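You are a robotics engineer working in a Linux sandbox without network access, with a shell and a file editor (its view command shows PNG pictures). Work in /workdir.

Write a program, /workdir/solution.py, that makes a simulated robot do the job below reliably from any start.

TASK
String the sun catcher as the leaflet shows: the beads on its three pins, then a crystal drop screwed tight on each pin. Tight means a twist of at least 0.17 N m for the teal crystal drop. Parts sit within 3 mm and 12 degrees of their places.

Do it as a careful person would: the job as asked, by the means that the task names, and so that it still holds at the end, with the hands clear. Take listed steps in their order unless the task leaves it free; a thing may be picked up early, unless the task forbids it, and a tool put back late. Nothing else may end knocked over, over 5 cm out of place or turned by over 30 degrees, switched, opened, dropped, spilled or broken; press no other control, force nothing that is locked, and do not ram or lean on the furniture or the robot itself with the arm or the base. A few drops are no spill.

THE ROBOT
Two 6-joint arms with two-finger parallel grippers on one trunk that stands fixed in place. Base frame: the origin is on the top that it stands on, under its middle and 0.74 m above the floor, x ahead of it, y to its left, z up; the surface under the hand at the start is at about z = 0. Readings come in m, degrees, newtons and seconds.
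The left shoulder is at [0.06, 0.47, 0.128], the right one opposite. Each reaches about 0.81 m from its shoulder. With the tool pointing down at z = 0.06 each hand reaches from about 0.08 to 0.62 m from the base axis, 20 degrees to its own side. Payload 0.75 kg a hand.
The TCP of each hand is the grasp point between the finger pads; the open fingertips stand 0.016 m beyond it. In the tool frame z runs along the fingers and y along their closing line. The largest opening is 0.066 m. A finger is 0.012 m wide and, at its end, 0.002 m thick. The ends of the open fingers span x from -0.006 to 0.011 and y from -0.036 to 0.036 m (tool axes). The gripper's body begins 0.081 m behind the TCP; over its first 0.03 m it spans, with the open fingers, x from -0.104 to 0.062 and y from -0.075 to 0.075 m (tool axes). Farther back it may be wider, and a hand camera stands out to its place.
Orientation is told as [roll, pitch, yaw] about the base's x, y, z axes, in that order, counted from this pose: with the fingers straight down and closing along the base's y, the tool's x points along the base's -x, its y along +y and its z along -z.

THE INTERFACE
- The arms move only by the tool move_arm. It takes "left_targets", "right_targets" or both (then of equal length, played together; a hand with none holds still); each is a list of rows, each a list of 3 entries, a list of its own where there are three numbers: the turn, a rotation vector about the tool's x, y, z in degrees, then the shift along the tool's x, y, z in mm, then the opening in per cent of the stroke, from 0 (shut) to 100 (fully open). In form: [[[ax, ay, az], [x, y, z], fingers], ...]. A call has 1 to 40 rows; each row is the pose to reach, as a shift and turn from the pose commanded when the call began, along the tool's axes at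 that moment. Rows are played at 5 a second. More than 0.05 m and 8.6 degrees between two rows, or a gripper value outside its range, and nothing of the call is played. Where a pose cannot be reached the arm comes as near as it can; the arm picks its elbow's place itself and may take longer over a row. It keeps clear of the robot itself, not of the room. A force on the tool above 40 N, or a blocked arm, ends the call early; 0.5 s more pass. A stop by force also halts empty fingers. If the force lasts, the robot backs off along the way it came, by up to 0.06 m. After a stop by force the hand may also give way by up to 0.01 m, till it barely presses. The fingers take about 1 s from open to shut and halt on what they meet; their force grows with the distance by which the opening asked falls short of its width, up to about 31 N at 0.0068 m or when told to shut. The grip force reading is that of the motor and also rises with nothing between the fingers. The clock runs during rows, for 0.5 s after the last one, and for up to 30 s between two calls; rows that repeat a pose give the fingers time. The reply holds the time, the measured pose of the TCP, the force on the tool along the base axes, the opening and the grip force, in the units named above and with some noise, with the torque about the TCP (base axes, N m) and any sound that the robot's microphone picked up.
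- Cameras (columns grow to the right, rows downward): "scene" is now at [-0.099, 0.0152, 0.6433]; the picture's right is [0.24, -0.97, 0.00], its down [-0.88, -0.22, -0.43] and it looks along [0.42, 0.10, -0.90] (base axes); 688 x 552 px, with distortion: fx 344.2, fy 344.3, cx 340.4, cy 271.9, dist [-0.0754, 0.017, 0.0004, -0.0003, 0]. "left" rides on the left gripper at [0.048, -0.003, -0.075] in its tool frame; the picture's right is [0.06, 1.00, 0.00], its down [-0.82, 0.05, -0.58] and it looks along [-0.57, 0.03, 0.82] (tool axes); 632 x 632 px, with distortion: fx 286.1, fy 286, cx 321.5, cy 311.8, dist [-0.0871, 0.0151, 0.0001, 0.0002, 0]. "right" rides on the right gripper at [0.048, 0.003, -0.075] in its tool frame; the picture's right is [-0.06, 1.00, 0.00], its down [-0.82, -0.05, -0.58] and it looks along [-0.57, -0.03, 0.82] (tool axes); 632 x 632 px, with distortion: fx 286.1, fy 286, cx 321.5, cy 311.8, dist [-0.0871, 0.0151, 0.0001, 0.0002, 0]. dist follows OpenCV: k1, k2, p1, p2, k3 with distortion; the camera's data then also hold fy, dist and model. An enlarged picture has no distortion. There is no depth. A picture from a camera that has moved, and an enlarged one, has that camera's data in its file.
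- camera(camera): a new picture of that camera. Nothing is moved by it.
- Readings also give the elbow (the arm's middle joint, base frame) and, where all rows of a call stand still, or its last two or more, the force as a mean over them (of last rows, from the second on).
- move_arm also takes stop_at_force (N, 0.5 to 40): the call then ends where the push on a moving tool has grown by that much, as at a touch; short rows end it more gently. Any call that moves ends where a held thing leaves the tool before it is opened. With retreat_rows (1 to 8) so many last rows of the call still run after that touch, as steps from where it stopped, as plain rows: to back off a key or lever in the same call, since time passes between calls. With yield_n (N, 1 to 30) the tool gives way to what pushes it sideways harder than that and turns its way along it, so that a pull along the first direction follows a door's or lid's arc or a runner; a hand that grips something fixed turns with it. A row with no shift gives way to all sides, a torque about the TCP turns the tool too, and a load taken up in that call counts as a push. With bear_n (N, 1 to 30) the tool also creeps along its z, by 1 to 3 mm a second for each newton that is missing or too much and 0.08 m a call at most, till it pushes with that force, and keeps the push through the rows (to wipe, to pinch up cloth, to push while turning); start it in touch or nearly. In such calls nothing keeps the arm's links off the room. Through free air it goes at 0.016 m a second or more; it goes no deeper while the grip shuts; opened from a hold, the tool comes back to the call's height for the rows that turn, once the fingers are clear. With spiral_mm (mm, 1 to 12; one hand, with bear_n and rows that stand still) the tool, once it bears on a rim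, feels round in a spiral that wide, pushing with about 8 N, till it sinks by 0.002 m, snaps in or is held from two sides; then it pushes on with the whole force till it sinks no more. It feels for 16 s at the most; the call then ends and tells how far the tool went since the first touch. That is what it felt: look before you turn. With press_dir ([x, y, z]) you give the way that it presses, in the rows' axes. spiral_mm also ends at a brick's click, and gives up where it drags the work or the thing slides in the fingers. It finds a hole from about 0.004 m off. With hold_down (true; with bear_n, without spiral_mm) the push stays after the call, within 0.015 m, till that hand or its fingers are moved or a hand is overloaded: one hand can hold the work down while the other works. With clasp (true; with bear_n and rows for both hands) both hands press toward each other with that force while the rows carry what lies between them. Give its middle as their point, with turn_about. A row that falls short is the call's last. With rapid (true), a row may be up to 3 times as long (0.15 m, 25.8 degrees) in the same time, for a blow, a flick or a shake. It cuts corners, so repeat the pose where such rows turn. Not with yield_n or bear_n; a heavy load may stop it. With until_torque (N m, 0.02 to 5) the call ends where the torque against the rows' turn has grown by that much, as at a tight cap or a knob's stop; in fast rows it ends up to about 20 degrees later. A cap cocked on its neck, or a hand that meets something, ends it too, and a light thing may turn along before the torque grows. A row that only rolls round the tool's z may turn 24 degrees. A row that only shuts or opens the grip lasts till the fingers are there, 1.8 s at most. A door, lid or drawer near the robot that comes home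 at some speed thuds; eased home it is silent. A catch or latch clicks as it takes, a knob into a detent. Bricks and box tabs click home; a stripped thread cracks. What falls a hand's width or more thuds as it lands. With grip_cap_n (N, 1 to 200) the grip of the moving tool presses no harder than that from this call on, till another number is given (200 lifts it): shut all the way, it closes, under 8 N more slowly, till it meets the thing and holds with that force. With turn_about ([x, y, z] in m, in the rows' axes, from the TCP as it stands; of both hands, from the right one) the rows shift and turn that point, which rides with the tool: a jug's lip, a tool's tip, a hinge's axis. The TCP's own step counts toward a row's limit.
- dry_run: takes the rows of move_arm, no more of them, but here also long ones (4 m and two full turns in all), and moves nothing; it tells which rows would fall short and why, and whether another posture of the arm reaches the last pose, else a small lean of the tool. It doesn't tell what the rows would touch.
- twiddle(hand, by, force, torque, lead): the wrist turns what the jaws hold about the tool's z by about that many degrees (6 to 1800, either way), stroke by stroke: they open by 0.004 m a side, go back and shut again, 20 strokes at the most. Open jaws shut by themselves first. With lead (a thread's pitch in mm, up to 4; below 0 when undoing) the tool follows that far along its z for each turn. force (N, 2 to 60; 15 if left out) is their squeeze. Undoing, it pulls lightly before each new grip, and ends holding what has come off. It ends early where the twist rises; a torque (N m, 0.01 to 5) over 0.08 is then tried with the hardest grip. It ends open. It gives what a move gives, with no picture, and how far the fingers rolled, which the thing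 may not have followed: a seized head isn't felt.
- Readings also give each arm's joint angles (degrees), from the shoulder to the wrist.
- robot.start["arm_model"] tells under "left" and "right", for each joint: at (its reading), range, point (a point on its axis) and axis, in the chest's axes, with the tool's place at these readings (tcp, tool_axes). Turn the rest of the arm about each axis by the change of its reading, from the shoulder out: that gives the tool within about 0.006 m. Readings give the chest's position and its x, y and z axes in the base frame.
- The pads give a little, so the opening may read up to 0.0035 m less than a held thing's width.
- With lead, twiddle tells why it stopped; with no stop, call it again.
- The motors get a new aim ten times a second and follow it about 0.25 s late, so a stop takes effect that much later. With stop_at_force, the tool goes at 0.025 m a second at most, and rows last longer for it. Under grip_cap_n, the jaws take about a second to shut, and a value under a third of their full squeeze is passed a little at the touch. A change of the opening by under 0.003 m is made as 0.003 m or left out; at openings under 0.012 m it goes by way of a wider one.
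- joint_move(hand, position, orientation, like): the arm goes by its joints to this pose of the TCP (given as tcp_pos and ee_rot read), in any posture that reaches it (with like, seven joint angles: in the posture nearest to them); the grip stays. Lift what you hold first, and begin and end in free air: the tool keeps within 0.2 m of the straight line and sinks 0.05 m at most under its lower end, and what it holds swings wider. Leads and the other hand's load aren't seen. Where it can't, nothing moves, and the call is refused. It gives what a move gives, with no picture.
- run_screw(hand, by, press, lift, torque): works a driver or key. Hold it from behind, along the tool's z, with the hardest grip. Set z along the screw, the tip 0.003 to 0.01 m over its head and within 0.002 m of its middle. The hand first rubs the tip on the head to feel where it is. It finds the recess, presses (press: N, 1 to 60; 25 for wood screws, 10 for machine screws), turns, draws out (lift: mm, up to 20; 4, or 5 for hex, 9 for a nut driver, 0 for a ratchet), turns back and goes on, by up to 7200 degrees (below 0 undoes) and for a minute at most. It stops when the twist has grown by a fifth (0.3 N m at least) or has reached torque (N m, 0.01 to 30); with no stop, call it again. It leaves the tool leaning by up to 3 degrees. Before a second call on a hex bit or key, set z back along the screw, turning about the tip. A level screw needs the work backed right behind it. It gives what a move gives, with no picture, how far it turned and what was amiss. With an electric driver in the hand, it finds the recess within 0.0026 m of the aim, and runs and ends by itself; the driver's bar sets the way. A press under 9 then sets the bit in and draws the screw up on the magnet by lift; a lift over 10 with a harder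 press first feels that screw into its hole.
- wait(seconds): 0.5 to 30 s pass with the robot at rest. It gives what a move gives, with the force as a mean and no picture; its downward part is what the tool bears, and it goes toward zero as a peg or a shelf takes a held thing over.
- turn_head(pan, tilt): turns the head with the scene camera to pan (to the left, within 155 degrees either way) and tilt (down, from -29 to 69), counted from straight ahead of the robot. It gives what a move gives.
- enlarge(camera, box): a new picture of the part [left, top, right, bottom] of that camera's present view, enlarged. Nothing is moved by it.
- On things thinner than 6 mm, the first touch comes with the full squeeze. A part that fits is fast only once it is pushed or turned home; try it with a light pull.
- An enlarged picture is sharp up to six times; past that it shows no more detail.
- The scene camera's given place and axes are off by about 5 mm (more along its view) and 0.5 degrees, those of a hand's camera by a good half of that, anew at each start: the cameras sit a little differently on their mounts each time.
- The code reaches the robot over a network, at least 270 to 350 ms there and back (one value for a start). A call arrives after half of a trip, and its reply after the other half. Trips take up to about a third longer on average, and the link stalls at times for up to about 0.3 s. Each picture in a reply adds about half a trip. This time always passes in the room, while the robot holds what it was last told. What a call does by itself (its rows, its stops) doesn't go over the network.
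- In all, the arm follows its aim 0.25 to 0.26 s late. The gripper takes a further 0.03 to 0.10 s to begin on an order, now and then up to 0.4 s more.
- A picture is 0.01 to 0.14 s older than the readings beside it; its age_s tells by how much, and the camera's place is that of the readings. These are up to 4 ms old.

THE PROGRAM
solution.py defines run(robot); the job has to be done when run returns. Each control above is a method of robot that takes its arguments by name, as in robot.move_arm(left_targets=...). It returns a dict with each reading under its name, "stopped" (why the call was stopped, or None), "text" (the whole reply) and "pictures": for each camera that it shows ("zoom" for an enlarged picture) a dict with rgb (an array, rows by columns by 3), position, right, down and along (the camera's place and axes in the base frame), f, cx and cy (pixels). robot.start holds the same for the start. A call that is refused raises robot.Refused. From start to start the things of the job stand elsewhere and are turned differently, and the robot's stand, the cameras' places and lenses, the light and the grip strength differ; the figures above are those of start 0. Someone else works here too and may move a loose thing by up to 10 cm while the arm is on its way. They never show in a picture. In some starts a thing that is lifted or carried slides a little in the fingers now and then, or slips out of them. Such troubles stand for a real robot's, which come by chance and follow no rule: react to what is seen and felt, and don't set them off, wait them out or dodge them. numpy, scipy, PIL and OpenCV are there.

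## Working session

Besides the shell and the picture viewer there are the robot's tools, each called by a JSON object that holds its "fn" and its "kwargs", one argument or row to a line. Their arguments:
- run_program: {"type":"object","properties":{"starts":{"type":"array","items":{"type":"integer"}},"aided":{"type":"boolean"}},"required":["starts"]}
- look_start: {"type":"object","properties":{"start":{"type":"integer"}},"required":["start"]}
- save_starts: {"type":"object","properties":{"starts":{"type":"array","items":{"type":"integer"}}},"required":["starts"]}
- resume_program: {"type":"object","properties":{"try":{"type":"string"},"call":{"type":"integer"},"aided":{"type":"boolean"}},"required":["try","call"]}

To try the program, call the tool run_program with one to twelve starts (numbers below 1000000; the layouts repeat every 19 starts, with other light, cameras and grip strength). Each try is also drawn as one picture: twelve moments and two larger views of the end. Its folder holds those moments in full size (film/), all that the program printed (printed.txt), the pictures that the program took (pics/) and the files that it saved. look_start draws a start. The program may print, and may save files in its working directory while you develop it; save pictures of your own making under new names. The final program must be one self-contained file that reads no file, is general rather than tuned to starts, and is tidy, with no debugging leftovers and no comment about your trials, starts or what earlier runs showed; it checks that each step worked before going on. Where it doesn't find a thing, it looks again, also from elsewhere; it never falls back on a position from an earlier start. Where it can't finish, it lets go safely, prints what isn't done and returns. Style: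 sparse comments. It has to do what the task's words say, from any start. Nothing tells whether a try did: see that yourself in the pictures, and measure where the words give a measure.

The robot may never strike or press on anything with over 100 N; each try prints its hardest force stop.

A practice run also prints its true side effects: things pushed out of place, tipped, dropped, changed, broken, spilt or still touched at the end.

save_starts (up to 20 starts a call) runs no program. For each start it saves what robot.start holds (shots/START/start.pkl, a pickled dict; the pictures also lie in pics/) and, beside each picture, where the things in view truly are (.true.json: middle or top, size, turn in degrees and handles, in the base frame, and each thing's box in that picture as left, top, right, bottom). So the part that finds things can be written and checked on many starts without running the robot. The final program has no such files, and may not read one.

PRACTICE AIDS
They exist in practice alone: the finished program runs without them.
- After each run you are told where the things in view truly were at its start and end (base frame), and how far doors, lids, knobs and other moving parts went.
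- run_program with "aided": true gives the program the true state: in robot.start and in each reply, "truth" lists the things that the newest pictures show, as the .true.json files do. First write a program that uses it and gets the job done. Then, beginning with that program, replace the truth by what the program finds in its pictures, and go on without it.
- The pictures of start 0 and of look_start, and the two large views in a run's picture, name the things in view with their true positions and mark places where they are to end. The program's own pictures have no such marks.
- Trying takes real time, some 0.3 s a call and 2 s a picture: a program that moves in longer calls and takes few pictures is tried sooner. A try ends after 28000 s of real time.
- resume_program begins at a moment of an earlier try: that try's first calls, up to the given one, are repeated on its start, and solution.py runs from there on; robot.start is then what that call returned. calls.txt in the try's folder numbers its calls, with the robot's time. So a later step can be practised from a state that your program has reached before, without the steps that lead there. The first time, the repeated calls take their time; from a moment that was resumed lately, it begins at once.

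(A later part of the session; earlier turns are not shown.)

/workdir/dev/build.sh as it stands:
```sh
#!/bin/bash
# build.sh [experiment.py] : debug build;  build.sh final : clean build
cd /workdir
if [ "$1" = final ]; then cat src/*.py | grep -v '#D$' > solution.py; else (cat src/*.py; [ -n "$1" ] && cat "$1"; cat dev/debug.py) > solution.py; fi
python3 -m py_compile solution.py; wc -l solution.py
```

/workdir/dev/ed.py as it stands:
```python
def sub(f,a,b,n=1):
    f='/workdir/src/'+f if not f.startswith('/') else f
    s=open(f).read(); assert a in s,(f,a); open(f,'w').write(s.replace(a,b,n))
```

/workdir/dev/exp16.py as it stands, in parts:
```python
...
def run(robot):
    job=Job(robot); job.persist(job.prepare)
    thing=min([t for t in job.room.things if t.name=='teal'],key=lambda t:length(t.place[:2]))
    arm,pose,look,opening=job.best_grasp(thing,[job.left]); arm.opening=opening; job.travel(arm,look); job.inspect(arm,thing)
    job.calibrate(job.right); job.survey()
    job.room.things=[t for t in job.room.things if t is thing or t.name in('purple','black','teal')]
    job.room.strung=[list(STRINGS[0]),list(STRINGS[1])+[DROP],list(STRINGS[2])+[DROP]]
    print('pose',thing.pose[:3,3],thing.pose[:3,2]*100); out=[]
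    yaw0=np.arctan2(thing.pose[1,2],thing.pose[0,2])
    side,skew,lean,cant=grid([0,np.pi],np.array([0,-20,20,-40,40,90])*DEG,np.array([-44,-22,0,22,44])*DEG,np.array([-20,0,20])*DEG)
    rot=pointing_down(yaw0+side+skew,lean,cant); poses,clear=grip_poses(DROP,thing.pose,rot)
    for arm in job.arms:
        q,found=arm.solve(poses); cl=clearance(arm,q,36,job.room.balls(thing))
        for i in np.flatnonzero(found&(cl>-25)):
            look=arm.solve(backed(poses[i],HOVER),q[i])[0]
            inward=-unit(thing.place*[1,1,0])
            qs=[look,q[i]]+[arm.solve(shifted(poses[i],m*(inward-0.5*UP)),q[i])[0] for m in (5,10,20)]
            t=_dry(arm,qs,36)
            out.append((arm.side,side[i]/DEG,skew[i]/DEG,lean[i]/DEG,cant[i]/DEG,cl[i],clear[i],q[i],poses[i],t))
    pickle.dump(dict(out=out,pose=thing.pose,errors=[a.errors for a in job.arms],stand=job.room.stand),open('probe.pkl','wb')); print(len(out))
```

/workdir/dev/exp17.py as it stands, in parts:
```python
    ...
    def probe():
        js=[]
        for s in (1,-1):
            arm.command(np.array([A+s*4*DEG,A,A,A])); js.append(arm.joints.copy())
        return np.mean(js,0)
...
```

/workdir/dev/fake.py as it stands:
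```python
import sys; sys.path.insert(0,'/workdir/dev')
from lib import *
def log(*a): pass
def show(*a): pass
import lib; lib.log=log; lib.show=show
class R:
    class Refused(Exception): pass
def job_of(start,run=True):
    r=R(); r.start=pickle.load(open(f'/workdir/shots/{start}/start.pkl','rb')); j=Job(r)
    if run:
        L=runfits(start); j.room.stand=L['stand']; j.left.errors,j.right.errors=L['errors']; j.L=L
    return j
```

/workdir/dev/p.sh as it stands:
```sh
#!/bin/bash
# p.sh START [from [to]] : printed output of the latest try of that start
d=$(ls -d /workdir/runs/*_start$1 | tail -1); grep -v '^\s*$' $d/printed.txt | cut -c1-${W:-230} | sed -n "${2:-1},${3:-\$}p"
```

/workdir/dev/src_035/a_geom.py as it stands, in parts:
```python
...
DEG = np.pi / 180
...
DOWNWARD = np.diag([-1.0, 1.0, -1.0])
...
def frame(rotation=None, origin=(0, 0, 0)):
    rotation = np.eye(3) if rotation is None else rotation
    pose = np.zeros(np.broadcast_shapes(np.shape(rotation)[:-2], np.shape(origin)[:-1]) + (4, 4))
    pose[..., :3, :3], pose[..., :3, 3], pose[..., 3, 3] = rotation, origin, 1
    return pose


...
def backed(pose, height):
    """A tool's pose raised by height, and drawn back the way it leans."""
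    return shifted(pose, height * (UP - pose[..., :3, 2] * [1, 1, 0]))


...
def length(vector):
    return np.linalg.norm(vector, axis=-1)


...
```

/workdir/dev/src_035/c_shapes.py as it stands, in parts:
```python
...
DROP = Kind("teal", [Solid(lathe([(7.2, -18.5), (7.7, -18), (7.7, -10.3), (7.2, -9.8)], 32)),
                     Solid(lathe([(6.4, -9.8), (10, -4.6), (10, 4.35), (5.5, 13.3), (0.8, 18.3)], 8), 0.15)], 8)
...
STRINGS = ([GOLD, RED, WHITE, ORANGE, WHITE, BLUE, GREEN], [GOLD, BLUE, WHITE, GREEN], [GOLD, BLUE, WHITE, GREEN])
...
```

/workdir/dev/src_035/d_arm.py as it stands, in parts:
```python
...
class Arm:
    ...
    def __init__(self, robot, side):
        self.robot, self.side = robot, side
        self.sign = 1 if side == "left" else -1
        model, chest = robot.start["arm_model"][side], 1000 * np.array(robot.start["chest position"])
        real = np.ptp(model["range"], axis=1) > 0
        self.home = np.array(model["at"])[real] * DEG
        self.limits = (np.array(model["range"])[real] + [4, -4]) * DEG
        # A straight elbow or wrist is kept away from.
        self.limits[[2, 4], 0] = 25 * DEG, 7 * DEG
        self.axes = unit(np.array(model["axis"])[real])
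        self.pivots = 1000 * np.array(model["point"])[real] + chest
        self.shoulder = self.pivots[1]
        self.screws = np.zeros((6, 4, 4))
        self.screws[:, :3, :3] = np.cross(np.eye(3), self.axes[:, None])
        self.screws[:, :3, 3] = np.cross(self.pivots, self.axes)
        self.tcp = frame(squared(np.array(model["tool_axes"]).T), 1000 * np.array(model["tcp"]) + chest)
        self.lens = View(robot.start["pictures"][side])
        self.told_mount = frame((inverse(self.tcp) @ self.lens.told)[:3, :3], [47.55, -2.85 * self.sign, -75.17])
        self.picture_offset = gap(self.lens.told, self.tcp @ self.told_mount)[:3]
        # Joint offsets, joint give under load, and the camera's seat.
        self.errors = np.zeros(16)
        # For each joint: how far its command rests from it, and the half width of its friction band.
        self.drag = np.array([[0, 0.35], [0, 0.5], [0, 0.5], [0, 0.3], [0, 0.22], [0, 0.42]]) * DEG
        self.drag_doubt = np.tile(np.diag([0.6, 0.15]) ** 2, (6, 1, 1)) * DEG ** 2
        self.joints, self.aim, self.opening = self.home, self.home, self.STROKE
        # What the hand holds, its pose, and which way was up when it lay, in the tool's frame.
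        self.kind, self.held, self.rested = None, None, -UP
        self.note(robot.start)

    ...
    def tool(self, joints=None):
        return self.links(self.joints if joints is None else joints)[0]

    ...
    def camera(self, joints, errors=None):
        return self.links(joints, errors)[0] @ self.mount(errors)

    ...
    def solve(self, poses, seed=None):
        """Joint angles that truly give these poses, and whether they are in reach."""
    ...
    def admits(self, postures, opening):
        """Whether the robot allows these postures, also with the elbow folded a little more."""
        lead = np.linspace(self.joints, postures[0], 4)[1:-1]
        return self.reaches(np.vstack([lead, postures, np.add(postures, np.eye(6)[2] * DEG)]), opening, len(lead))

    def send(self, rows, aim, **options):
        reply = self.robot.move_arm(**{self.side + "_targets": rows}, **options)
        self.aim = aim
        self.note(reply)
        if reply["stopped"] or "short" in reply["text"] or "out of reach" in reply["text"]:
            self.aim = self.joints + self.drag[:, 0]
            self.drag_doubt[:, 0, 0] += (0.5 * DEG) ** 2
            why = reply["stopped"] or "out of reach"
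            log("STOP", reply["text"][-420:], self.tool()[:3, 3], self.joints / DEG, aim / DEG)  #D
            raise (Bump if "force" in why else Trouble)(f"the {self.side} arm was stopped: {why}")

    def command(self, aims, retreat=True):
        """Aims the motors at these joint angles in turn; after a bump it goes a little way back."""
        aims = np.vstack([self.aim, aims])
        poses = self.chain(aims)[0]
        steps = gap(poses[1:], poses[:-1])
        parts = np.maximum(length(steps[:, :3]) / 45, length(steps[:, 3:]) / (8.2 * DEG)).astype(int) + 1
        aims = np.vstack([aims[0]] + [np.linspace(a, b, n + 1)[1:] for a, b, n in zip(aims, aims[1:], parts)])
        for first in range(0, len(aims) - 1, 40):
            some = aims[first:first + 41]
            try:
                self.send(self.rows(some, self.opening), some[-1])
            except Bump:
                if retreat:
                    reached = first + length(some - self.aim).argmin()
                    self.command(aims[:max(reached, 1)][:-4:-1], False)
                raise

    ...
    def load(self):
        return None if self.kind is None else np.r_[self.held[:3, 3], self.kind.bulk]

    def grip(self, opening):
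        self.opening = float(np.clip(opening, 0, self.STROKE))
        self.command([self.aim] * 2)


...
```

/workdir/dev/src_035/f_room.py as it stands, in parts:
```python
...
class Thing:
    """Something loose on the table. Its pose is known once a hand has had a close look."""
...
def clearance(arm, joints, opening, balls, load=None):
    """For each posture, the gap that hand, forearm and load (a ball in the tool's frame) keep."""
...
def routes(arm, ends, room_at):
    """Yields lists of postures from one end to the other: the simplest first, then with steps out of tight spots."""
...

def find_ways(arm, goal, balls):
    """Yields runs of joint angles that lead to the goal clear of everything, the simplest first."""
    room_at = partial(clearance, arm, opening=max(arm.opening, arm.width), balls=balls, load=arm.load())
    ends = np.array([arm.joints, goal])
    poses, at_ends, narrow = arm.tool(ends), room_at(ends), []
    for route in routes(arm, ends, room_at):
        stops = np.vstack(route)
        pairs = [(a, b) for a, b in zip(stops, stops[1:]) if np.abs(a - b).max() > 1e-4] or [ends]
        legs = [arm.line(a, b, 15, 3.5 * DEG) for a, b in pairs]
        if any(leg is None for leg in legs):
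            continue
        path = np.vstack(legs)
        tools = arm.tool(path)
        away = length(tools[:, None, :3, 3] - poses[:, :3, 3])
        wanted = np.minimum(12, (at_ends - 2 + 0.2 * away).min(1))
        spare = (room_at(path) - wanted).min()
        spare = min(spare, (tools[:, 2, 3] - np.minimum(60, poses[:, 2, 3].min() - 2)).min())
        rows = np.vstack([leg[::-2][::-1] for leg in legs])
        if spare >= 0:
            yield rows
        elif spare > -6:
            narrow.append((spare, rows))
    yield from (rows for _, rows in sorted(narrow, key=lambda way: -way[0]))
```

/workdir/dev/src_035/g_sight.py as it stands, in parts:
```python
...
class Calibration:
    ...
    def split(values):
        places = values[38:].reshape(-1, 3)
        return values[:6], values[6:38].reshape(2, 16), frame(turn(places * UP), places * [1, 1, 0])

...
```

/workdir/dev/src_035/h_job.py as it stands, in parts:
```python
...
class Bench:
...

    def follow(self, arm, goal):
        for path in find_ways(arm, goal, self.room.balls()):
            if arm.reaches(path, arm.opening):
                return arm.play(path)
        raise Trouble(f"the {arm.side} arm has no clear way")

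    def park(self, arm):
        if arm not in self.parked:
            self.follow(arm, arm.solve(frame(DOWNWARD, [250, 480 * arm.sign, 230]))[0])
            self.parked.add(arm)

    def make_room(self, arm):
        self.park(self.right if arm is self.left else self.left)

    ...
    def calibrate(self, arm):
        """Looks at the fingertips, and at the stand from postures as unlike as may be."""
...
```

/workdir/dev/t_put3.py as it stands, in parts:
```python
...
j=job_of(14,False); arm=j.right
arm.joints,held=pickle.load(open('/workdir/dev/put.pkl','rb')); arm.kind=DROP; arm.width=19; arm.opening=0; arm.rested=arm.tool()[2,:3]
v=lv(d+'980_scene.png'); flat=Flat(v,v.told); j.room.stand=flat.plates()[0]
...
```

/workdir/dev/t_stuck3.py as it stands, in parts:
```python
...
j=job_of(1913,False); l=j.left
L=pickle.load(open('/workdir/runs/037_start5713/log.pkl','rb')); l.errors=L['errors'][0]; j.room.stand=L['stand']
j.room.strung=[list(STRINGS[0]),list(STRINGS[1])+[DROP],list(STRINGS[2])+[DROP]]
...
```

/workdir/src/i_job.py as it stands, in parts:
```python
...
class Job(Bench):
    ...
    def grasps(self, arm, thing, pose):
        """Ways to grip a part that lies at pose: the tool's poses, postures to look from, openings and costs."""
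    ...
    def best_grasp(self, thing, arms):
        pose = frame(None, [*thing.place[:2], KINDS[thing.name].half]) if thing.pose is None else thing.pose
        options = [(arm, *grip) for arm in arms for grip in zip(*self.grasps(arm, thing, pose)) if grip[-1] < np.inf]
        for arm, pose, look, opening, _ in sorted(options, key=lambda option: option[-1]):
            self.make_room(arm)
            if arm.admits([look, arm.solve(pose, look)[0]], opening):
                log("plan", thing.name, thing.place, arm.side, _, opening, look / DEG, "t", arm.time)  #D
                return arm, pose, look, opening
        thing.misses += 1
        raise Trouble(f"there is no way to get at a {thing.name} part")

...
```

```bash
cd /workdir && W=400 dev/p.sh 5713 | tail -n +3
```

```text
sag [-0.01 -0.15 -0.2   0.51  0.2   0.04]
again [-0.18 -0.3  -0.04  0.46 -0.02 -0.13]
DRY left hand would fall short: row 16 (row 16: the arm would meet the robot's body; short by 0.009 m and 0.0 degrees; no clear posture reaches the last pose from here; it does with the tool turned by [-1
TEXT None | []
halt [ 93.02  14.03 103.18  -1.03  63.53  93.25] then [-0.    0.07 -0.14  0.    0.08 -0.01]
nearest aims 16 17
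[[-2.23 -1.27  1.26  1.08 -0.73 -2.52]
 [ 1.27  0.45 -1.2   1.08 -0.01  0.98]]
J1-J0 [-0.46 -0.3   0.53  1.14 -0.15 -0.18]
implied cmd - Jh [ 0.14 -0.28 -0.27  1.08 -0.07 -0.05]
DRY left hand would fall short: row 24 (row 24: the arm would meet the robot's body; short by 0.01 m and 0.0 degrees; no clear posture reaches the last pose from here; it does with the tool turned by [-30
TEXT None | []
halt [ 92.39  14.19 103.33  -0.82  63.01  92.63] then [ 0.03 -0.02  0.   -0.   -0.08  0.03]
nearest aims 23 25
[[-0.79 -1.03  0.53  0.87 -0.04 -1.09]
 [ 0.56 -0.36 -0.41  0.87  0.24  0.26]
 [ 1.91  0.3  -1.35  0.87  0.52  1.6 ]]
J1-J0 [-0.4  -0.8   0.71  0.66  0.16 -0.41]
implied cmd - Jh [ 0.38 -0.8   0.67  0.65 -0.19  0.07]
DRY left hand would fall short: row 34, 35 (row 34: the arm would meet the robot's body; short by 0.006 m and 0.0 degrees; no clear posture reaches the last pose from here; it does with the tool turned by
TEXT None | []
halt [ 92.45  14.34 102.72  -0.61  63.26  92.78] then [ 0.08  0.05 -0.09 -0.11  0.05  0.13]
nearest aims 33 36
[[-0.34 -0.93  0.79  0.66 -0.19 -0.74]
 [ 0.39 -0.57  0.28  0.66 -0.04 -0.01]
 [ 1.12 -0.21 -0.23  0.66  0.11  0.72]]
J1-J0 [ 0.14 -0.49  0.22  0.59  0.28 -0.07]
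implied cmd - Jh [ 0.58 -0.52  0.04  0.54  0.15  0.13]
joint_move at [0.19 0.98 1.   0.31 0.34 0.16] J1-J0 [-0.13  0.1   0.47  0.23  0.28 -0.34]
joint_move at [0.15 1.05 1.04 0.31 0.23 0.32] J1-J0 [-0.18 -0.17  0.35 -0.02 -0.06 -0.38]
```

```bash
cd /workdir && cat > dev/t_x.py <<'EOF'
from fake import *
np.set_printoptions(precision=3,suppress=True,linewidth=170)
j=job_of(1913,False); l=j.left
L=pickle.load(open('/workdir/runs/037_start5713/log.pkl','rb')); l.errors=L['errors'][0]
f=[f for f in L['fits'] if f['tag']=='teal'][2]; P=l.camera(f['joints'])@f['pose']; print(repr(P))
s=open('exp16.py').read()
a=s.index("    thing=min("); b=s.index("    job.calibrate(job.right)")
s=s[:a]+"    thing=Thing('teal',np.array(%r),np.array(%r))\n"%(P[:3,3].tolist(),P.tolist())+s[b:]
s=s.replace("t is thing or t.name in('purple','black','teal')","t.name in('purple','black')")
open('exp16.py','w').write(s)
EOF
cd dev; python3 t_x.py; cd ..; dev/build.sh dev/exp16.py
```

```text
array([[ -0.001,  -0.333,  -0.943,  45.489],
       [ -0.003,   0.943,  -0.333, -73.705],
       [  1.   ,   0.003,  -0.002,  10.083],
       [  0.   ,   0.   ,   0.   ,   1.   ]])
1944 solution.py
```

{"fn": "run_program", "kwargs": {
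  "starts": [5713]
}}

```text
start 5713: the program ran to its end; ended at 179 s after 214 calls; force stops 0; side effects: none; picture: runs/041_start5713/film.png
truly, at the start (base frame, m): gold spacer bead middle [0.493, 0.362, 0.005], turned -50.0 degrees; blue barrel bead middle [0.202, 0.154, 0.01], turned -165.0 degrees; white pearl bead middle [0.076, -0.026, 0.008], turned 14.0 degrees; green faceted bead middle [0.124, -0.061, 0.008], turned 101.0 degrees; gold spacer bead middle [0.19, 0.115, 0.005], turned -1.0 degrees; red round bead middle [0.211, -0.019, 0.009], turned -55.0 degrees; white pearl bead middle [0.135, -0.16, 0.008], turned 65.0 degrees; orange faceted bead middle [0.447, 0.289, 0.01], turned 5.0 degrees; white pearl bead middle [0.411, 0.015, 0.008], turned -7.0 degrees; blue barrel bead middle [0.151, -0.01, 0.01], turned 93.0 degrees; green faceted bead middle [0.109, 0.119, 0.008], turned 134.0 degrees; gold spacer bead middle [0.253, 0.388, 0.005], turned -159.0 degrees; blue barrel bead middle [0.157, -0.115, 0.01], turned 120.0 degrees; white pearl bead middle [0.212, -0.122, 0.008], turned 156.0 degrees; green faceted bead middle [0.242, 0.285, 0.008], turned -45.0 degrees; teal crystal drop middle [0.047, -0.073, 0.01], turned 20.0 degrees
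truly, at the end (base frame, m): gold spacer bead middle [0.493, 0.362, 0.005], turned -50.0 degrees; blue barrel bead middle [0.202, 0.154, 0.01], turned -165.0 degrees; white pearl bead middle [0.076, -0.026, 0.008], turned 14.0 degrees; green faceted bead middle [0.124, -0.061, 0.008], turned 101.0 degrees; gold spacer bead middle [0.19, 0.115, 0.005], turned -1.0 degrees; red round bead middle [0.211, -0.019, 0.009], turned -55.0 degrees; white pearl bead middle [0.135, -0.16, 0.008], turned 65.0 degrees; orange faceted bead middle [0.447, 0.289, 0.01], turned 5.0 degrees; white pearl bead middle [0.411, 0.015, 0.008], turned -7.0 degrees; blue barrel bead middle [0.151, -0.01, 0.01], turned 93.0 degrees; green faceted bead middle [0.109, 0.119, 0.008], turned 134.0 degrees; gold spacer bead middle [0.253, 0.388, 0.005], turned -159.0 degrees; blue barrel bead middle [0.157, -0.115, 0.01], turned 120.0 degrees; white pearl bead middle [0.212, -0.122, 0.008], turned 156.0 degrees; green faceted bead middle [0.242, 0.285, 0.008], turned -45.0 degrees; teal crystal drop middle [0.047, -0.073, 0.01], turned 20.0 degrees
```

```bash
cd /workdir && W=200 dev/p.sh 5713 | tail -3; cat > dev/t_y.py <<'EOF'
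import pickle,glob,re,numpy as np
np.set_printoptions(precision=0,suppress=True,linewidth=170)
D=pickle.load(open(sorted(glob.glob('/workdir/runs/*_start5713/probe.pkl'))[-1],'rb'))
for side,s,sk,le,ca,cl,clear,q,pose,t in D['out']:
    rows=[] if 'fall short' not in t else [int(x) for x in re.findall(r'\d+',t.split('fall short')[1].split('(')[0])]
    rows=[r for r in rows if r>=3]
    first=min(rows) if rows else 9
    if first>4 and cl>-12: print(side[0],'side %3d skew %3d lean %3d cant %3d'%(s,sk,le,ca),'cl %5.1f'%cl,clear,'margin',{5:0,6:5,7:10,9:20}[first],np.degrees(q))
EOF
python3 dev/t_y.py | head -90
```

```text
map [283.1  59.3] teal:370,72 teal:282,202 teal:45,-72 red:356,-416 red:212,-17 orange:449,290 orange:238,-356 green:243,286 green:238,-413 green:125,-59 green:110,121 blue:204,156 blue:158,-113 blue:
pose [ 45.5 -73.7  10.1] [-94.3 -33.3  -0.2]
161
l side   0 skew   0 lean  22 cant -20 cl  10.3 True margin 5 [ 83.  60.  37.  23.  97. -73.]
l side   0 skew   0 lean  44 cant -20 cl  10.3 True margin 5 [ 77.  55.  55.  43.  86. -85.]
l side 180 skew   0 lean -44 cant  20 cl  -6.7 True margin 5 [76. 55. 55. 43. 86. 94.]
l side 180 skew   0 lean -22 cant  20 cl  10.3 True margin 5 [ 83.  59.  38.  23.  96. 106.]
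l side   0 skew -20 lean  22 cant   0 cl   1.5 True margin 5 [  84.   47.   59.   19.   77. -102.]
l side   0 skew -20 lean  44 cant   0 cl   6.5 True margin 10 [  77.   53.   56.   40.   85. -112.]
l side   0 skew -20 lean  44 cant  20 cl   3.3 True margin 20 [  76.   44.   77.   50.   67. -138.]
l side 180 skew -20 lean -44 cant -20 cl  -6.7 True margin 20 [76. 44. 76. 50. 67. 42.]
l side 180 skew -20 lean -44 cant   0 cl   0.9 True margin 20 [77. 54. 55. 40. 85. 68.]
l side 180 skew -20 lean -22 cant -20 cl  -2.0 True margin 0 [83. 35. 84. 30. 49. 59.]
l side 180 skew -20 lean -22 cant   0 cl   4.4 True margin 5 [84. 47. 59. 19. 77. 78.]
l side   0 skew  20 lean  22 cant -20 cl   6.4 True margin 0 [ 82.  49.  58.  26.  80. -62.]
l side 180 skew  20 lean -22 cant  20 cl   6.4 True margin 0 [ 81.  49.  59.  26.  79. 118.]
l side   0 skew -40 lean  22 cant   0 cl   0.3 True margin 20 [  85.   54.   46.   17.   90. -117.]
l side   0 skew -40 lean  44 cant  20 cl   9.8 True margin 20 [  77.   55.   54.   42.   87. -141.]
l side 180 skew -40 lean -44 cant -20 cl  -6.7 True margin 20 [76. 56. 53. 42. 87. 39.]
l side 180 skew -40 lean -22 cant -20 cl   5.6 True margin 20 [81. 41. 73. 29. 64. 43.]
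l side 180 skew -40 lean -22 cant   0 cl  13.2 True margin 20 [85. 55. 45. 17. 90. 63.]
l side 180 skew -40 lean   0 cant   0 cl   3.9 True margin 10 [92. 45. 60. -3. 74. 72.]
l side   0 skew  40 lean   0 cant -20 cl   1.9 True margin 5 [ 86.  58.  38.  13.  95. -34.]
l side 180 skew  40 lean   0 cant  20 cl   0.5 True margin 0 [ 86.  57.  41.  13.  94. 145.]
l side   0 skew  90 lean   0 cant -20 cl   4.0 True margin 20 [85. 42. 69. 18. 65.  6.]
r side 180 skew -20 lean -44 cant -20 cl  -6.7 True margin 5 [74. 37. 91. 35. 85. 68.]
r side   0 skew -40 lean  22 cant -20 cl  11.1 True margin 0 [  84.   10.  129.   42.   23. -118.]
r side   0 skew -40 lean  22 cant   0 cl   0.3 True margin 5 [ 82.  17. 113.  27.  48. -98.]
r side   0 skew -40 lean  44 cant -20 cl   7.5 True margin 5 [  72.   17.  129.   74.   44. -159.]
r side   0 skew -40 lean  44 cant   0 cl   9.0 True margin 10 [  72.   22.  117.   54.   56. -127.]
r side   0 skew -40 lean  44 cant  20 cl   9.8 True margin 20 [  71.   30.  104.   45.   72. -107.]
r side 180 skew -40 lean -44 cant -20 cl  -6.7 True margin 20 [ 71.  30. 104.  45.  71.  73.]
r side 180 skew -40 lean -44 cant   0 cl   0.9 True margin 10 [ 71.  22. 117.  54.  56.  52.]
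r side 180 skew -40 lean -44 cant  20 cl  -6.7 True margin 5 [ 71.  17. 129.  74.  44.  20.]
r side 180 skew -40 lean -22 cant -20 cl   5.6 True margin 10 [80. 28. 97. 24. 71. 91.]
r side 180 skew -40 lean -22 cant   0 cl  13.2 True margin 5 [ 81.  17. 114.  27.  48.  82.]
r side 180 skew -40 lean -22 cant  20 cl  11.9 True margin 0 [ 84.  10. 129.  43.  23.  61.]
r side   0 skew  90 lean -44 cant -20 cl  -6.7 True margin 20 [ 74.  14. 135.  87.  36.  73.]
r side   0 skew  90 lean -44 cant   0 cl   0.9 True margin 20 [ 83.   9. 140. 114.  19.  42.]
r side   0 skew  90 lean -22 cant -20 cl  21.3 True margin 20 [ 78.  16. 119.  40.  43. 121.]
r side   0 skew  90 lean -22 cant   0 cl  21.5 True margin 20 [ 89.  10. 126.  16.  24. 143.]
r side   0 skew  90 lean -22 cant  20 cl  21.9 True margin 20 [ 100.    9.  130.  -46.   20. -156.]
r side   0 skew  90 lean   0 cant -20 cl   4.0 True margin 10 [ 83.  24. 101.  17.  64. 143.]
r side 180 skew  90 lean   0 cant  20 cl  -1.3 True margin 10 [ 84.  25. 100.  17.  65. -37.]
r side 180 skew  90 lean  22 cant -20 cl  -5.2 True margin 10 [101.   9. 129. -45.  20.  23.]
r side 180 skew  90 lean  22 cant   0 cl  -2.6 True margin 5 [ 89.  10. 125.  15.  25. -36.]
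r side 180 skew  90 lean  22 cant  20 cl  23.5 True margin 20 [ 79.  16. 119.  39.  43. -58.]
r side 180 skew  90 lean  44 cant   0 cl  17.8 True margin 20 [  83.    9.  140.  112.   19. -136.]
r side 180 skew  90 lean  44 cant  20 cl  14.8 True margin 20 [  74.   14.  134.   86.   36. -106.]
```

```bash
cd /workdir && cat > dev/t_stuck3.py <<'EOF'
from fake import *
np.set_printoptions(precision=1,suppress=True,linewidth=170)
j=job_of(1913,False); l=j.left
L=pickle.load(open('/workdir/runs/037_start5713/log.pkl','rb')); l.errors=L['errors'][0]; j.room.stand=L['stand']
j.room.strung=[list(STRINGS[0]),list(STRINGS[1])+[DROP],list(STRINGS[2])+[DROP]]
line=[x for x in open('/workdir/runs/037_start5713/printed.txt') if x.startswith('map')][-1]
j.room.things=[Thing(n,np.array([float(x),float(y),8])) for n,x,y in re.findall(r'(\w+):(-?\d+),(-?\d+)',line)]
t=min([t for t in j.room.things if t.name=='teal'],key=lambda t:length(t.place)); t.place=np.array([53.4,-76.3,9.9])
goal=l.solve(frame(DOWNWARD,[250,480,230]))[0]
l.joints=L['fits'][-1]['joints']
for op,w in ((36,53),(53,53),(36,36)):
    l.opening,l.width=op,w
    balls=j.room.balls()
    print(clearance(l,l.joints[None],max(op,w),balls),len(list(find_ways(l,goal,balls))))
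l.opening,l.width=36,53
arm=l
room_at = partial(clearance, arm, opening=max(arm.opening, arm.width), balls=balls, load=arm.load())
ends = np.array([arm.joints, goal]); poses, at_ends = arm.tool(ends), room_at(ends); S=[]
for route in routes(arm, ends, room_at):
    stops = np.vstack(route)
    pairs = [(a, b) for a, b in zip(stops, stops[1:]) if np.abs(a - b).max() > 1e-4] or [ends]
    legs = [arm.line(a, b, 15, 3.5 * DEG) for a, b in pairs]
    if any(leg is None for leg in legs): S.append(None); continue
    path = np.vstack(legs); tools = arm.tool(path)
    away = length(tools[:, None, :3, 3] - poses[:, :3, 3]); wanted = np.minimum(12, (at_ends - 2 + 0.2 * away).min(1))
    r=room_at(path); S.append((round((r-wanted).min(),1),round(r.min(),1),int((r-wanted).argmin())))
print(S)
EOF
cd dev; python3 t_stuck3.py
```

```text
[4.] 0
[4.] 0
[-4.5] 32
[(np.float64(-15.3), np.float64(-7.0), 4), (np.float64(-10.7), np.float64(-3.2), 1), (np.float64(-10.7), np.float64(-3.3), 1), (np.float64(-11.4), np.float64(-3.8), 1), (np.float64(-15.0), np.float64(-6.5), 4), (np.float64(-9.5), np.float64(-1.7), 1), (np.float64(-9.5), np.float64(-1.7), 1), (np.float64(-9.5), np.float64(-1.7), 1), (np.float64(-11.2), np.float64(-3.4), 1), (np.float64(-11.2), np.float64(-3.4), 1), (np.float64(-11.2), np.float64(-3.4), 1), (np.float64(-28.9), np.float64(-16.9), 9), (np.float64(-19.7), np.float64(-7.7), 11), (np.float64(-12.2), np.float64(-0.7), 5), (np.float64(-12.2), np.float64(-0.7), 5), (np.float64(-17.0), np.float64(-5.0), 10), (np.float64(-15.7), np.float64(-3.7), 14), (np.float64(-12.2), np.float64(-0.7), 5), (np.float64(-12.2), np.float64(-0.7), 5), (np.float64(-12.2), np.float64(-0.7), 5), (np.float64(-12.2), np.float64(-0.7), 5), (np.float64(-12.2), np.float64(-0.7), 5), (np.float64(-12.2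), np.float64(-0.7), 5), (np.float64(-12.2), np.float64(-0.7), 5), (np.float64(-12.2), np.float64(-0.7), 5), (np.float64(-12.2), np.float64(-0.7), 5), (np.float64(-12.2), np.float64(-0.7), 5), (np.float64(-12.2), np.float64(-0.7), 5), (np.float64(-12.2), np.float64(-0.7), 5), (np.float64(-12.2), np.float64(-0.7), 5), (np.float64(-12.2), np.float64(-0.7), 5), (np.float64(-12.2), np.float64(-0.7), 5), (np.float64(-12.2), np.float64(-0.7), 5), (np.float64(-12.2), np.float64(-0.7), 5), (np.float64(-12.2), np.float64(-0.7), 5), (np.float64(-12.2), np.float64(-0.7), 5), (np.float64(-12.2), np.float64(-0.7), 5), (np.float64(-12.2), np.float64(-0.7), 5), (np.float64(-12.2), np.float64(-0.7), 5), (np.float64(-12.2), np.float64(-0.7), 5), (np.float64(-12.2), np.float64(-0.7), 5), (np.float64(-12.2), np.float64(-0.7), 5), (np.float64(-12.2), np.float64(-0.7), 5), (np.float64(-12.2), np.float64(-0.7), 5)]
```

```bash
cd /workdir && python3 - <<'EOF'
import sys; sys.path.insert(0,'/workdir/dev')
from ed import sub
sub('d_arm.py','''            self.aim = self.joints + self.drag[:, 0]
            self.drag_doubt[:, 0, 0] += (0.5 * DEG) ** 2
''','''            rest, band = self.joints + self.drag[:, 0], self.drag[:, 1]
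            self.aim, self.halted = np.clip(aim, rest - band, rest + band), True
            self.drag_doubt[:, 0, 0] += (0.5 * DEG) ** 2
''')
sub('d_arm.py','''        self.joints, self.aim, self.opening = self.home, self.home, self.STROKE
''','''        self.joints, self.aim, self.opening, self.halted = self.home, self.home, self.STROKE, False
''')
sub('d_arm.py','''    def command(self, aims, retreat=True):''','''    def anchor(self):
        """A halt leaves the motors' aim in doubt; in an easy posture their reading stands in for it."""
        if self.halted:
            self.aim, self.drag[:, 0], self.halted = self.joints, 0, False

    def command(self, aims, retreat=True):''')
sub('f_room.py','''def find_ways(arm, goal, balls):
    """Yields runs of joint angles that lead to the goal clear of everything, the simplest first."""''','''def find_ways(arm, goal, balls, give):
    """Yields runs of joint angles that lead clear to the goal, then those that cut the margin by less than give."""''')
sub('f_room.py','elif spare > -6:','elif spare > -give:')
sub('h_job.py','''    def follow(self, arm, goal):
        for path in find_ways(arm, goal, self.room.balls()):''','''    def follow(self, arm, goal, give=6):
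        for path in find_ways(arm, goal, self.room.balls(), give):''')
sub('h_job.py','''[250, 480 * arm.sign, 230]))[0])
''','''[250, 480 * arm.sign, 230]))[0], 15)
            arm.anchor()
''')
sub('i_job.py','''        options = [(arm, *grip) for arm in arms for grip in zip(*self.grasps(arm, thing, pose)) if grip[-1] < np.inf]
        for arm, pose, look, opening, _ in sorted(options, key=lambda option: option[-1]):
            self.make_room(arm)
            if arm.admits([look, arm.solve(pose, look)[0]], opening):
''','''        # The motors aim a little past a grip, so one that the robot only just admits counts as worse.
        options = [(arm, *grip, past, cost + more) for arm in arms for *grip, cost in zip(*self.grasps(arm, thing, pose))
                   for past, more in ((6, 0), (0, 12)) if cost < np.inf]
        for arm, pose, look, opening, past, _ in sorted(options, key=lambda option: option[-1]):
            self.make_room(arm)
            if arm.admits([look, arm.solve(backed(pose, -past), look)[0]], opening):
''')
sub('i_job.py','arm.side, _, opening,','arm.side, _, past, opening,')
EOF
awk 'length>120 && !/#D$/ {print FILENAME": "FNR": "length}' src/*.py; dev/build.sh dev/exp14.py
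```

```text
src/i_job.py: 105: 121
1953 solution.py
```

```bash
cd /workdir && python3 - <<'EOF'
import sys; sys.path.insert(0,'/workdir/dev')
from ed import sub
sub('i_job.py','''        options = [(arm, *grip, past, cost + more) for arm in arms for *grip, cost in zip(*self.grasps(arm, thing, pose))
                   for past, more in ((6, 0), (0, 12)) if cost < np.inf]
''','''        options = [(arm, *grip, past, cost + more) for arm in arms
                   for *grip, cost in zip(*self.grasps(arm, thing, pose)) if cost < np.inf
                   for past, more in ((6, 0), (0, 12))]
''')
EOF
dev/build.sh dev/exp14.py
```

```text
1954 solution.py
```

{"fn": "run_program", "kwargs": {
  "starts": [5713,1913,3813,1918,5707,5714]
}}

```text
start 5713: the program ran to its end; ended at 471 s after 294 calls; force stops 0; side effects: none; picture: runs/042_start5713/film.png
truly, at the start (base frame, m): gold spacer bead middle [0.493, 0.362, 0.005], turned -50.0 degrees; blue barrel bead middle [0.202, 0.154, 0.01], turned -165.0 degrees; white pearl bead middle [0.076, -0.026, 0.008], turned 14.0 degrees; green faceted bead middle [0.124, -0.061, 0.008], turned 101.0 degrees; gold spacer bead middle [0.19, 0.115, 0.005], turned -1.0 degrees; red round bead middle [0.211, -0.019, 0.009], turned -55.0 degrees; white pearl bead middle [0.135, -0.16, 0.008], turned 65.0 degrees; orange faceted bead middle [0.447, 0.289, 0.01], turned 5.0 degrees; white pearl bead middle [0.411, 0.015, 0.008], turned -7.0 degrees; blue barrel bead middle [0.151, -0.01, 0.01], turned 93.0 degrees; green faceted bead middle [0.109, 0.119, 0.008], turned 134.0 degrees; gold spacer bead middle [0.253, 0.388, 0.005], turned -159.0 degrees; blue barrel bead middle [0.157, -0.115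, 0.01], turned 120.0 degrees; white pearl bead middle [0.212, -0.122, 0.008], turned 156.0 degrees; green faceted bead middle [0.242, 0.285, 0.008], turned -45.0 degrees; teal crystal drop middle [0.047, -0.073, 0.01], turned 20.0 degrees
truly, at the end (base frame, m): gold spacer bead middle [0.493, 0.362, 0.005], turned -50.0 degrees; blue barrel bead middle [0.202, 0.154, 0.01], turned -165.0 degrees; white pearl bead middle [0.102, 0.031, 0.008], turned -1.0 degrees; green faceted bead middle [0.124, -0.061, 0.008], turned 101.0 degrees; gold spacer bead middle [0.19, 0.115, 0.005], turned -1.0 degrees; red round bead middle [0.211, -0.019, 0.009], turned -55.0 degrees; white pearl bead middle [0.135, -0.16, 0.008], turned 65.0 degrees; orange faceted bead middle [0.447, 0.289, 0.01], turned 5.0 degrees; white pearl bead middle [0.411, 0.015, 0.008], turned -7.0 degrees; blue barrel bead middle [0.151, -0.01, 0.01], turned 93.0 degrees; green faceted bead middle [0.109, 0.119, 0.008], turned 134.0 degrees; gold spacer bead middle [0.253, 0.388, 0.005], turned -159.0 degrees; blue barrel bead middle [0.157, -0.115, 0.01], turned 120.0 degrees; white pearl bead middle [0.212, -0.122, 0.008], turned 156.0 degrees; green faceted bead middle [0.242, 0.285, 0.008], turned -45.0 degrees; teal crystal drop middle [0.102, 0.212, 0.019], turned -169.0 degrees

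start 1913: the program ran to its end; ended at 576 s after 358 calls; force stops 0; side effects: none; picture: runs/042_start1913/film.png
truly, at the start (base frame, m): gold spacer bead middle [0.493, 0.362, 0.005], turned -50.0 degrees; blue barrel bead middle [0.202, 0.154, 0.01], turned -165.0 degrees; white pearl bead middle [0.076, -0.026, 0.008], turned 14.0 degrees; green faceted bead middle [0.124, -0.061, 0.008], turned 101.0 degrees; gold spacer bead middle [0.19, 0.115, 0.005], turned -1.0 degrees; red round bead middle [0.211, -0.019, 0.009], turned -55.0 degrees; white pearl bead middle [0.135, -0.16, 0.008], turned 65.0 degrees; orange faceted bead middle [0.447, 0.289, 0.01], turned 5.0 degrees; white pearl bead middle [0.411, 0.015, 0.008], turned -7.0 degrees; blue barrel bead middle [0.151, -0.01, 0.01], turned 93.0 degrees; green faceted bead middle [0.109, 0.119, 0.008], turned 134.0 degrees; gold spacer bead middle [0.252, 0.388, 0.005], turned -159.0 degrees; blue barrel bead middle [0.157, -0.114, 0.01], turned 120.0 degrees; white pearl bead middle [0.213, -0.122, 0.008], turned 156.0 degrees; green faceted bead middle [0.242, 0.285, 0.008], turned -45.0 degrees; teal crystal drop middle [0.047, -0.073, 0.01], turned 20.0 degrees
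truly, at the end (base frame, m): gold spacer bead middle [0.493, 0.362, 0.005], turned -50.0 degrees; blue barrel bead middle [0.202, 0.154, 0.01], turned -165.0 degrees; white pearl bead middle [0.103, 0.027, 0.008], turned 1.0 degrees; green faceted bead middle [0.124, -0.061, 0.008], turned 101.0 degrees; gold spacer bead middle [0.19, 0.115, 0.005], turned -1.0 degrees; red round bead middle [0.211, -0.019, 0.009], turned -55.0 degrees; white pearl bead middle [0.135, -0.16, 0.008], turned 65.0 degrees; orange faceted bead middle [0.447, 0.289, 0.01], turned 5.0 degrees; white pearl bead middle [0.411, 0.015, 0.008], turned -7.0 degrees; blue barrel bead middle [0.151, -0.01, 0.01], turned 93.0 degrees; green faceted bead middle [0.109, 0.119, 0.008], turned 134.0 degrees; gold spacer bead middle [0.252, 0.388, 0.005], turned -159.0 degrees; blue barrel bead middle [0.157, -0.114, 0.01], turned 120.0 degrees; white pearl bead middle [0.213, -0.122, 0.008], turned 156.0 degrees; green faceted bead middle [0.242, 0.285, 0.008], turned -45.0 degrees; teal crystal drop middle [0.102, 0.21, 0.019], turned 149.0 degrees

start 3813: the program ran to its end; ended at 537 s after 348 calls; force stops 0; side effects: none; picture: runs/042_start3813/film.png
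truly, at the start (base frame, m): gold spacer bead middle [0.493, 0.362, 0.005], turned -50.0 degrees; blue barrel bead middle [0.202, 0.154, 0.01], turned -165.0 degrees; white pearl bead middle [0.076, -0.026, 0.008], turned 14.0 degrees; green faceted bead middle [0.124, -0.061, 0.008], turned 101.0 degrees; gold spacer bead middle [0.19, 0.115, 0.005], turned -1.0 degrees; red round bead middle [0.211, -0.019, 0.009], turned -55.0 degrees; white pearl bead middle [0.135, -0.16, 0.008], turned 65.0 degrees; orange faceted bead middle [0.447, 0.289, 0.01], turned 5.0 degrees; white pearl bead middle [0.411, 0.015, 0.008], turned -7.0 degrees; blue barrel bead middle [0.151, -0.01, 0.01], turned 93.0 degrees; green faceted bead middle [0.109, 0.119, 0.008], turned 134.0 degrees; gold spacer bead middle [0.252, 0.388, 0.005], turned -159.0 degrees; blue barrel bead middle [0.157, -0.114, 0.01], turned 120.0 degrees; white pearl bead middle [0.213, -0.122, 0.008], turned 156.0 degrees; green faceted bead middle [0.242, 0.285, 0.008], turned -45.0 degrees; teal crystal drop middle [0.047, -0.073, 0.01], turned 20.0 degrees
truly, at the end (base frame, m): gold spacer bead middle [0.493, 0.362, 0.005], turned -50.0 degrees; blue barrel bead middle [0.202, 0.154, 0.01], turned -165.0 degrees; white pearl bead middle [0.131, 0.062, 0.008], turned 14.0 degrees; green faceted bead middle [0.124, -0.061, 0.008], turned 101.0 degrees; gold spacer bead middle [0.19, 0.115, 0.005], turned -1.0 degrees; red round bead middle [0.211, -0.019, 0.009], turned -55.0 degrees; white pearl bead middle [0.135, -0.16, 0.008], turned 65.0 degrees; orange faceted bead middle [0.447, 0.289, 0.01], turned 5.0 degrees; white pearl bead middle [0.411, 0.015, 0.008], turned -7.0 degrees; blue barrel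 bead middle [0.151, -0.01, 0.01], turned 93.0 degrees; green faceted bead middle [0.109, 0.119, 0.008], turned 134.0 degrees; gold spacer bead middle [0.252, 0.388, 0.005], turned -159.0 degrees; blue barrel bead middle [0.157, -0.114, 0.01], turned 120.0 degrees; white pearl bead middle [0.213, -0.122, 0.008], turned 156.0 degrees; green faceted bead middle [0.242, 0.285, 0.008], turned -45.0 degrees; teal crystal drop middle [0.101, 0.211, 0.019], turned -144.0 degrees

start 1918: the program ran to its end; ended at 522 s after 316 calls; force stops 0; side effects: none; picture: runs/042_start1918/film.png
truly, at the start (base frame, m): gold spacer bead middle [0.08, 0.242, 0.005], turned -169.0 degrees; blue barrel bead middle [0.296, 0.302, 0.01], turned 51.0 degrees; white pearl bead middle [0.269, -0.131, 0.008], turned -91.0 degrees; green faceted bead middle [0.237, 0.295, 0.008], turned -61.0 degrees; gold spacer bead middle [0.152, -0.159, 0.005], turned -39.0 degrees; red round bead middle [0.397, 0.427, 0.009], turned 106.0 degrees; white pearl bead middle [0.388, -0.082, 0.008], turned 164.0 degrees; orange faceted bead middle [0.311, 0.382, 0.01], turned -144.0 degrees; white pearl bead middle [0.281, -0.015, 0.008], turned 127.0 degrees; blue barrel bead middle [0.38, 0.207, 0.01], turned -95.0 degrees; green faceted bead middle [0.163, 0.25, 0.008], turned 113.0 degrees; gold spacer bead middle [0.161, 0.344, 0.005], turned -93.0 degrees; blue barrel bead middle [0.167, 0.151, 0.01], turned -32.0 degrees; white pearl bead middle [0.107, 0.156, 0.008], turned 100.0 degrees; green faceted bead middle [0.077, 0.326, 0.008], turned -88.0 degrees; teal crystal drop middle [0.425, -0.029, 0.01], turned 38.0 degrees
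truly, at the end (base frame, m): gold spacer bead middle [0.08, 0.242, 0.005], turned -169.0 degrees; blue barrel bead middle [0.296, 0.302, 0.01], turned 51.0 degrees; white pearl bead middle [0.269, -0.131, 0.008], turned -91.0 degrees; green faceted bead middle [0.237, 0.295, 0.008], turned -61.0 degrees; gold spacer bead middle [0.152, -0.159, 0.005], turned -39.0 degrees; red round bead middle [0.397, 0.427, 0.009], turned 106.0 degrees; white pearl bead middle [0.388, -0.082, 0.008], turned 164.0 degrees; orange faceted bead middle [0.333, 0.458, 0.01], turned -144.0 degrees; white pearl bead middle [0.281, -0.015, 0.008], turned 127.0 degrees; blue barrel bead middle [0.38, 0.207, 0.01], turned -95.0 degrees; green faceted bead middle [0.163, 0.25, 0.008], turned 113.0 degrees; gold spacer bead middle [0.185, 0.303, 0.005], turned -123.0 degrees; blue barrel bead middle [0.167, 0.151, 0.01], turned -32.0 degrees; white pearl bead middle [0.107, 0.156, 0.008], turned 100.0 degrees; green faceted bead middle [0.126, 0.063, 0.008], turned -87.0 degrees; teal crystal drop middle [0.158, -0.027, 0.019], turned -45.0 degrees

start 5707: the program ran to its end; ended at 439 s after 260 calls; force stops 0; side effects: none; picture: runs/042_start5707/film.png
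truly, at the start (base frame, m): gold spacer bead middle [0.411, 0.092, 0.005], turned 0.0 degrees; blue barrel bead middle [0.344, 0.276, 0.01], turned 114.0 degrees; white pearl bead middle [0.08, -0.208, 0.008], turned 122.0 degrees; green faceted bead middle [0.382, 0.01, 0.008], turned -32.0 degrees; gold spacer bead middle [0.093, -0.049, 0.005], turned -89.0 degrees; red round bead middle [0.174, 0.082, 0.009], turned -125.0 degrees; white pearl bead middle [0.405, -0.03, 0.008], turned -177.0 degrees; orange faceted bead middle [0.344, 0.324, 0.01], turned 105.0 degrees; white pearl bead middle [0.297, -0.236, 0.008], turned 99.0 degrees; blue barrel bead middle [0.219, 0.026, 0.01], turned -4.0 degrees; green faceted bead middle [0.269, 0.315, 0.008], turned -119.0 degrees; gold spacer bead middle [0.303, 0.198, 0.005], turned -35.0 degrees; blue barrel bead middle [0.382, 0.152, 0.01], turned -156.0 degrees; white pearl bead middle [0.135, 0.101, 0.008], turned 86.0 degrees; green faceted bead middle [0.216, 0.164, 0.008], turned -108.0 degrees; teal crystal drop middle [0.313, -0.135, 0.01], turned -23.0 degrees
truly, at the end (base frame, m): gold spacer bead middle [0.411, 0.092, 0.005], turned 0.0 degrees; blue barrel bead middle [0.344, 0.276, 0.01], turned 114.0 degrees; white pearl bead middle [0.08, -0.208, 0.008], turned 122.0 degrees; green faceted bead middle [0.382, 0.01, 0.008], turned -32.0 degrees; gold spacer bead middle [0.128, 0.029, 0.005], turned -89.0 degrees; red round bead middle [0.174, 0.082, 0.009], turned -125.0 degrees; white pearl bead middle [0.405, -0.03, 0.008], turned -177.0 degrees; orange faceted bead middle [0.344, 0.324, 0.01], turned 105.0 degrees; white pearl bead middle [0.297, -0.236, 0.008], turned 99.0 degrees;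 blue barrel bead middle [0.219, 0.026, 0.01], turned -4.0 degrees; green faceted bead middle [0.269, 0.315, 0.008], turned -119.0 degrees; gold spacer bead middle [0.303, 0.198, 0.005], turned -35.0 degrees; blue barrel bead middle [0.382, 0.152, 0.01], turned -156.0 degrees; white pearl bead middle [0.135, 0.101, 0.008], turned 86.0 degrees; green faceted bead middle [0.216, 0.164, 0.008], turned -108.0 degrees; teal crystal drop middle [0.102, 0.18, 0.019], turned -46.0 degrees

start 5714: the program ran to its end; ended at 408 s after 233 calls; force stops 0; side effects: none; picture: runs/042_start5714/film.png
truly, at the start (base frame, m): gold spacer bead middle [0.21, 0.308, 0.005], turned 23.0 degrees; blue barrel bead middle [0.242, 0.204, 0.01], turned 86.0 degrees; white pearl bead middle [0.211, -0.141, 0.008], turned -144.0 degrees; green faceted bead middle [0.282, 0.308, 0.008], turned 75.0 degrees; gold spacer bead middle [0.194, -0.228, 0.005], turned -21.0 degrees; red round bead middle [0.443, 0.287, 0.009], turned -111.0 degrees; white pearl bead middle [0.287, -0.125, 0.008], turned 89.0 degrees; orange faceted bead middle [0.194, 0.071, 0.01], turned -66.0 degrees; white pearl bead middle [0.402, -0.194, 0.008], turned -141.0 degrees; blue barrel bead middle [0.272, -0.199, 0.01], turned -77.0 degrees; green faceted bead middle [0.404, 0.06, 0.008], turned 137.0 degrees; gold spacer bead middle [0.365, 0.387, 0.005], turned 115.0 degrees; blue barrel bead middle [0.359, 0.015, 0.01], turned 104.0 degrees; white pearl bead middle [0.258, -0.279, 0.008], turned -171.0 degrees; green faceted bead middle [0.133, 0.087, 0.008], turned -54.0 degrees; teal crystal drop middle [0.384, -0.121, 0.01], turned 76.0 degrees
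truly, at the end (base frame, m): gold spacer bead middle [0.21, 0.308, 0.005], turned 23.0 degrees; blue barrel bead middle [0.242, 0.204, 0.01], turned 86.0 degrees; white pearl bead middle [0.211, -0.141, 0.008], turned -144.0 degrees; green faceted bead middle [0.282, 0.308, 0.008], turned 75.0 degrees; gold spacer bead middle [0.194, -0.228, 0.005], turned -21.0 degrees; red round bead middle [0.443, 0.287, 0.009], turned -111.0 degrees; white pearl bead middle [0.287, -0.125, 0.008], turned 89.0 degrees; orange faceted bead middle [0.194, 0.071, 0.01], turned -66.0 degrees; white pearl bead middle [0.402, -0.194, 0.008], turned -141.0 degrees; blue barrel bead middle [0.272, -0.199, 0.01], turned -77.0 degrees; green faceted bead middle [0.404, 0.06, 0.008], turned 137.0 degrees; gold spacer bead middle [0.365, 0.387, 0.005], turned 115.0 degrees; blue barrel bead middle [0.359, 0.015, 0.01], turned 104.0 degrees; white pearl bead middle [0.258, -0.279, 0.008], turned -171.0 degrees; green faceted bead middle [0.133, 0.087, 0.008], turned -54.0 degrees; teal crystal drop middle [0.131, -0.003, 0.019], turned -75.0 degrees
```

```bash
cd /workdir && for s in 5713 1913 3813 1918 5707 5714; do echo == $s; dev/p.sh $s | grep -E '^(RES|Trouble|Traceback| short)' | cut -c1-100 | uniq -c; done; dev/p.sh 5713 | grep -E '^(plan|TARGET)' | head -12 | cut -c1-130
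```

```text
== 5713
      1 RES white 78,-26 True True 43s
      1 RES teal 45,-74 True True 132s
      1 RES teal 282,201 True True 106s
      1 RES teal 370,71 True True 102s
== 1913
      1  short [6.4 2.3 6. ]
      1 Trouble: the left arm was stopped: out of reach.
      1 RES white 77,-26 True True 40s
      1 RES teal 44,-74 True True 234s
      1 RES teal 282,201 True True 114s
      1 RES teal 370,69 True True 99s
== 3813
      1 RES white 79,-27 True True 68s
      1 RES teal 46,-75 True True 167s
      1 RES teal 283,201 True True 104s
      1 RES teal 372,70 True True 111s
== 1918
      1 Trouble: a teal part is not where it was seen.
      1 RES green 84,328 True True 33s
      1 RES gold 166,343 True True 29s
      1 RES teal 431,-34 True True 117s
      1 RES teal 433,129 True True 182s
      1 RES teal 440,528 True True 75s
== 5707
      1 RES gold 96,-46 True True 35s
      1 RES teal 177,274 True True 71s
      1 RES teal 317,-132 True True 138s
      1 RES teal 372,239 True True 108s
== 5714
      1 RES teal 96,235 True True 78s
      1 RES teal 138,334 True True 113s
      1 RES teal 391,-117 True True 130s
TARGET white [ 78.2 -26.3   8. ]
plan white [ 78.2 -26.3   8. ] left 3.84 6 35.0 [  78.6   41.5   63.5   18.2   86.3 -119.7] t 79.0
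plan white [ 73.5 -26.9   6.7] left 4.41 6 35.0 [  79.1   41.5   63.7   18.3   86.  -119.3] t 92.0
plan white [ 73.2 -26.8   6.7] left 4.52 6 35.0 [  79.1   41.5   63.7   18.3   85.9 -119.3] t 96.1
TARGET teal [ 45.2 -73.6   8. ]
plan teal [ 45.2 -73.6   8. ] left 15.11 6 36.0 [  82.8   53.    40.9   19.1   95.1 -111.7] t 121.7
plan teal [ 45.1 -74.    9.7] left 31.03 6 36.0 [74.7 39.1 75.6 42.3 69.3 76.3] t 125.0
plan teal [ 45.6 -74.5   9.6] left 41.38 0 36.0 [74.6 39.2 75.5 42.3 69.3 76.4] t 146.5
plan teal [ 45.4 -74.5   9.7] left 29.57 6 36.0 [77.6 38.1 73.6 33.6 68.2 83.6] t 157.2
plan teal [101.4 209.4   9.7] left 17.24 6 36.0 [117.1   5.6 132.6 -44.3  69.9 141.1] t 190.2
plan teal [102.1 211.9   9.6] left 16.4 6 36.0 [117.2   5.3 133.2 -44.3  69.8 141.3] t 196.2
plan teal [100.4 209.5  17.9] left 0.0 6 36.0 [ 82.1  -7.8 133.3  -3.   54.1 -37.9] t 225.5
```

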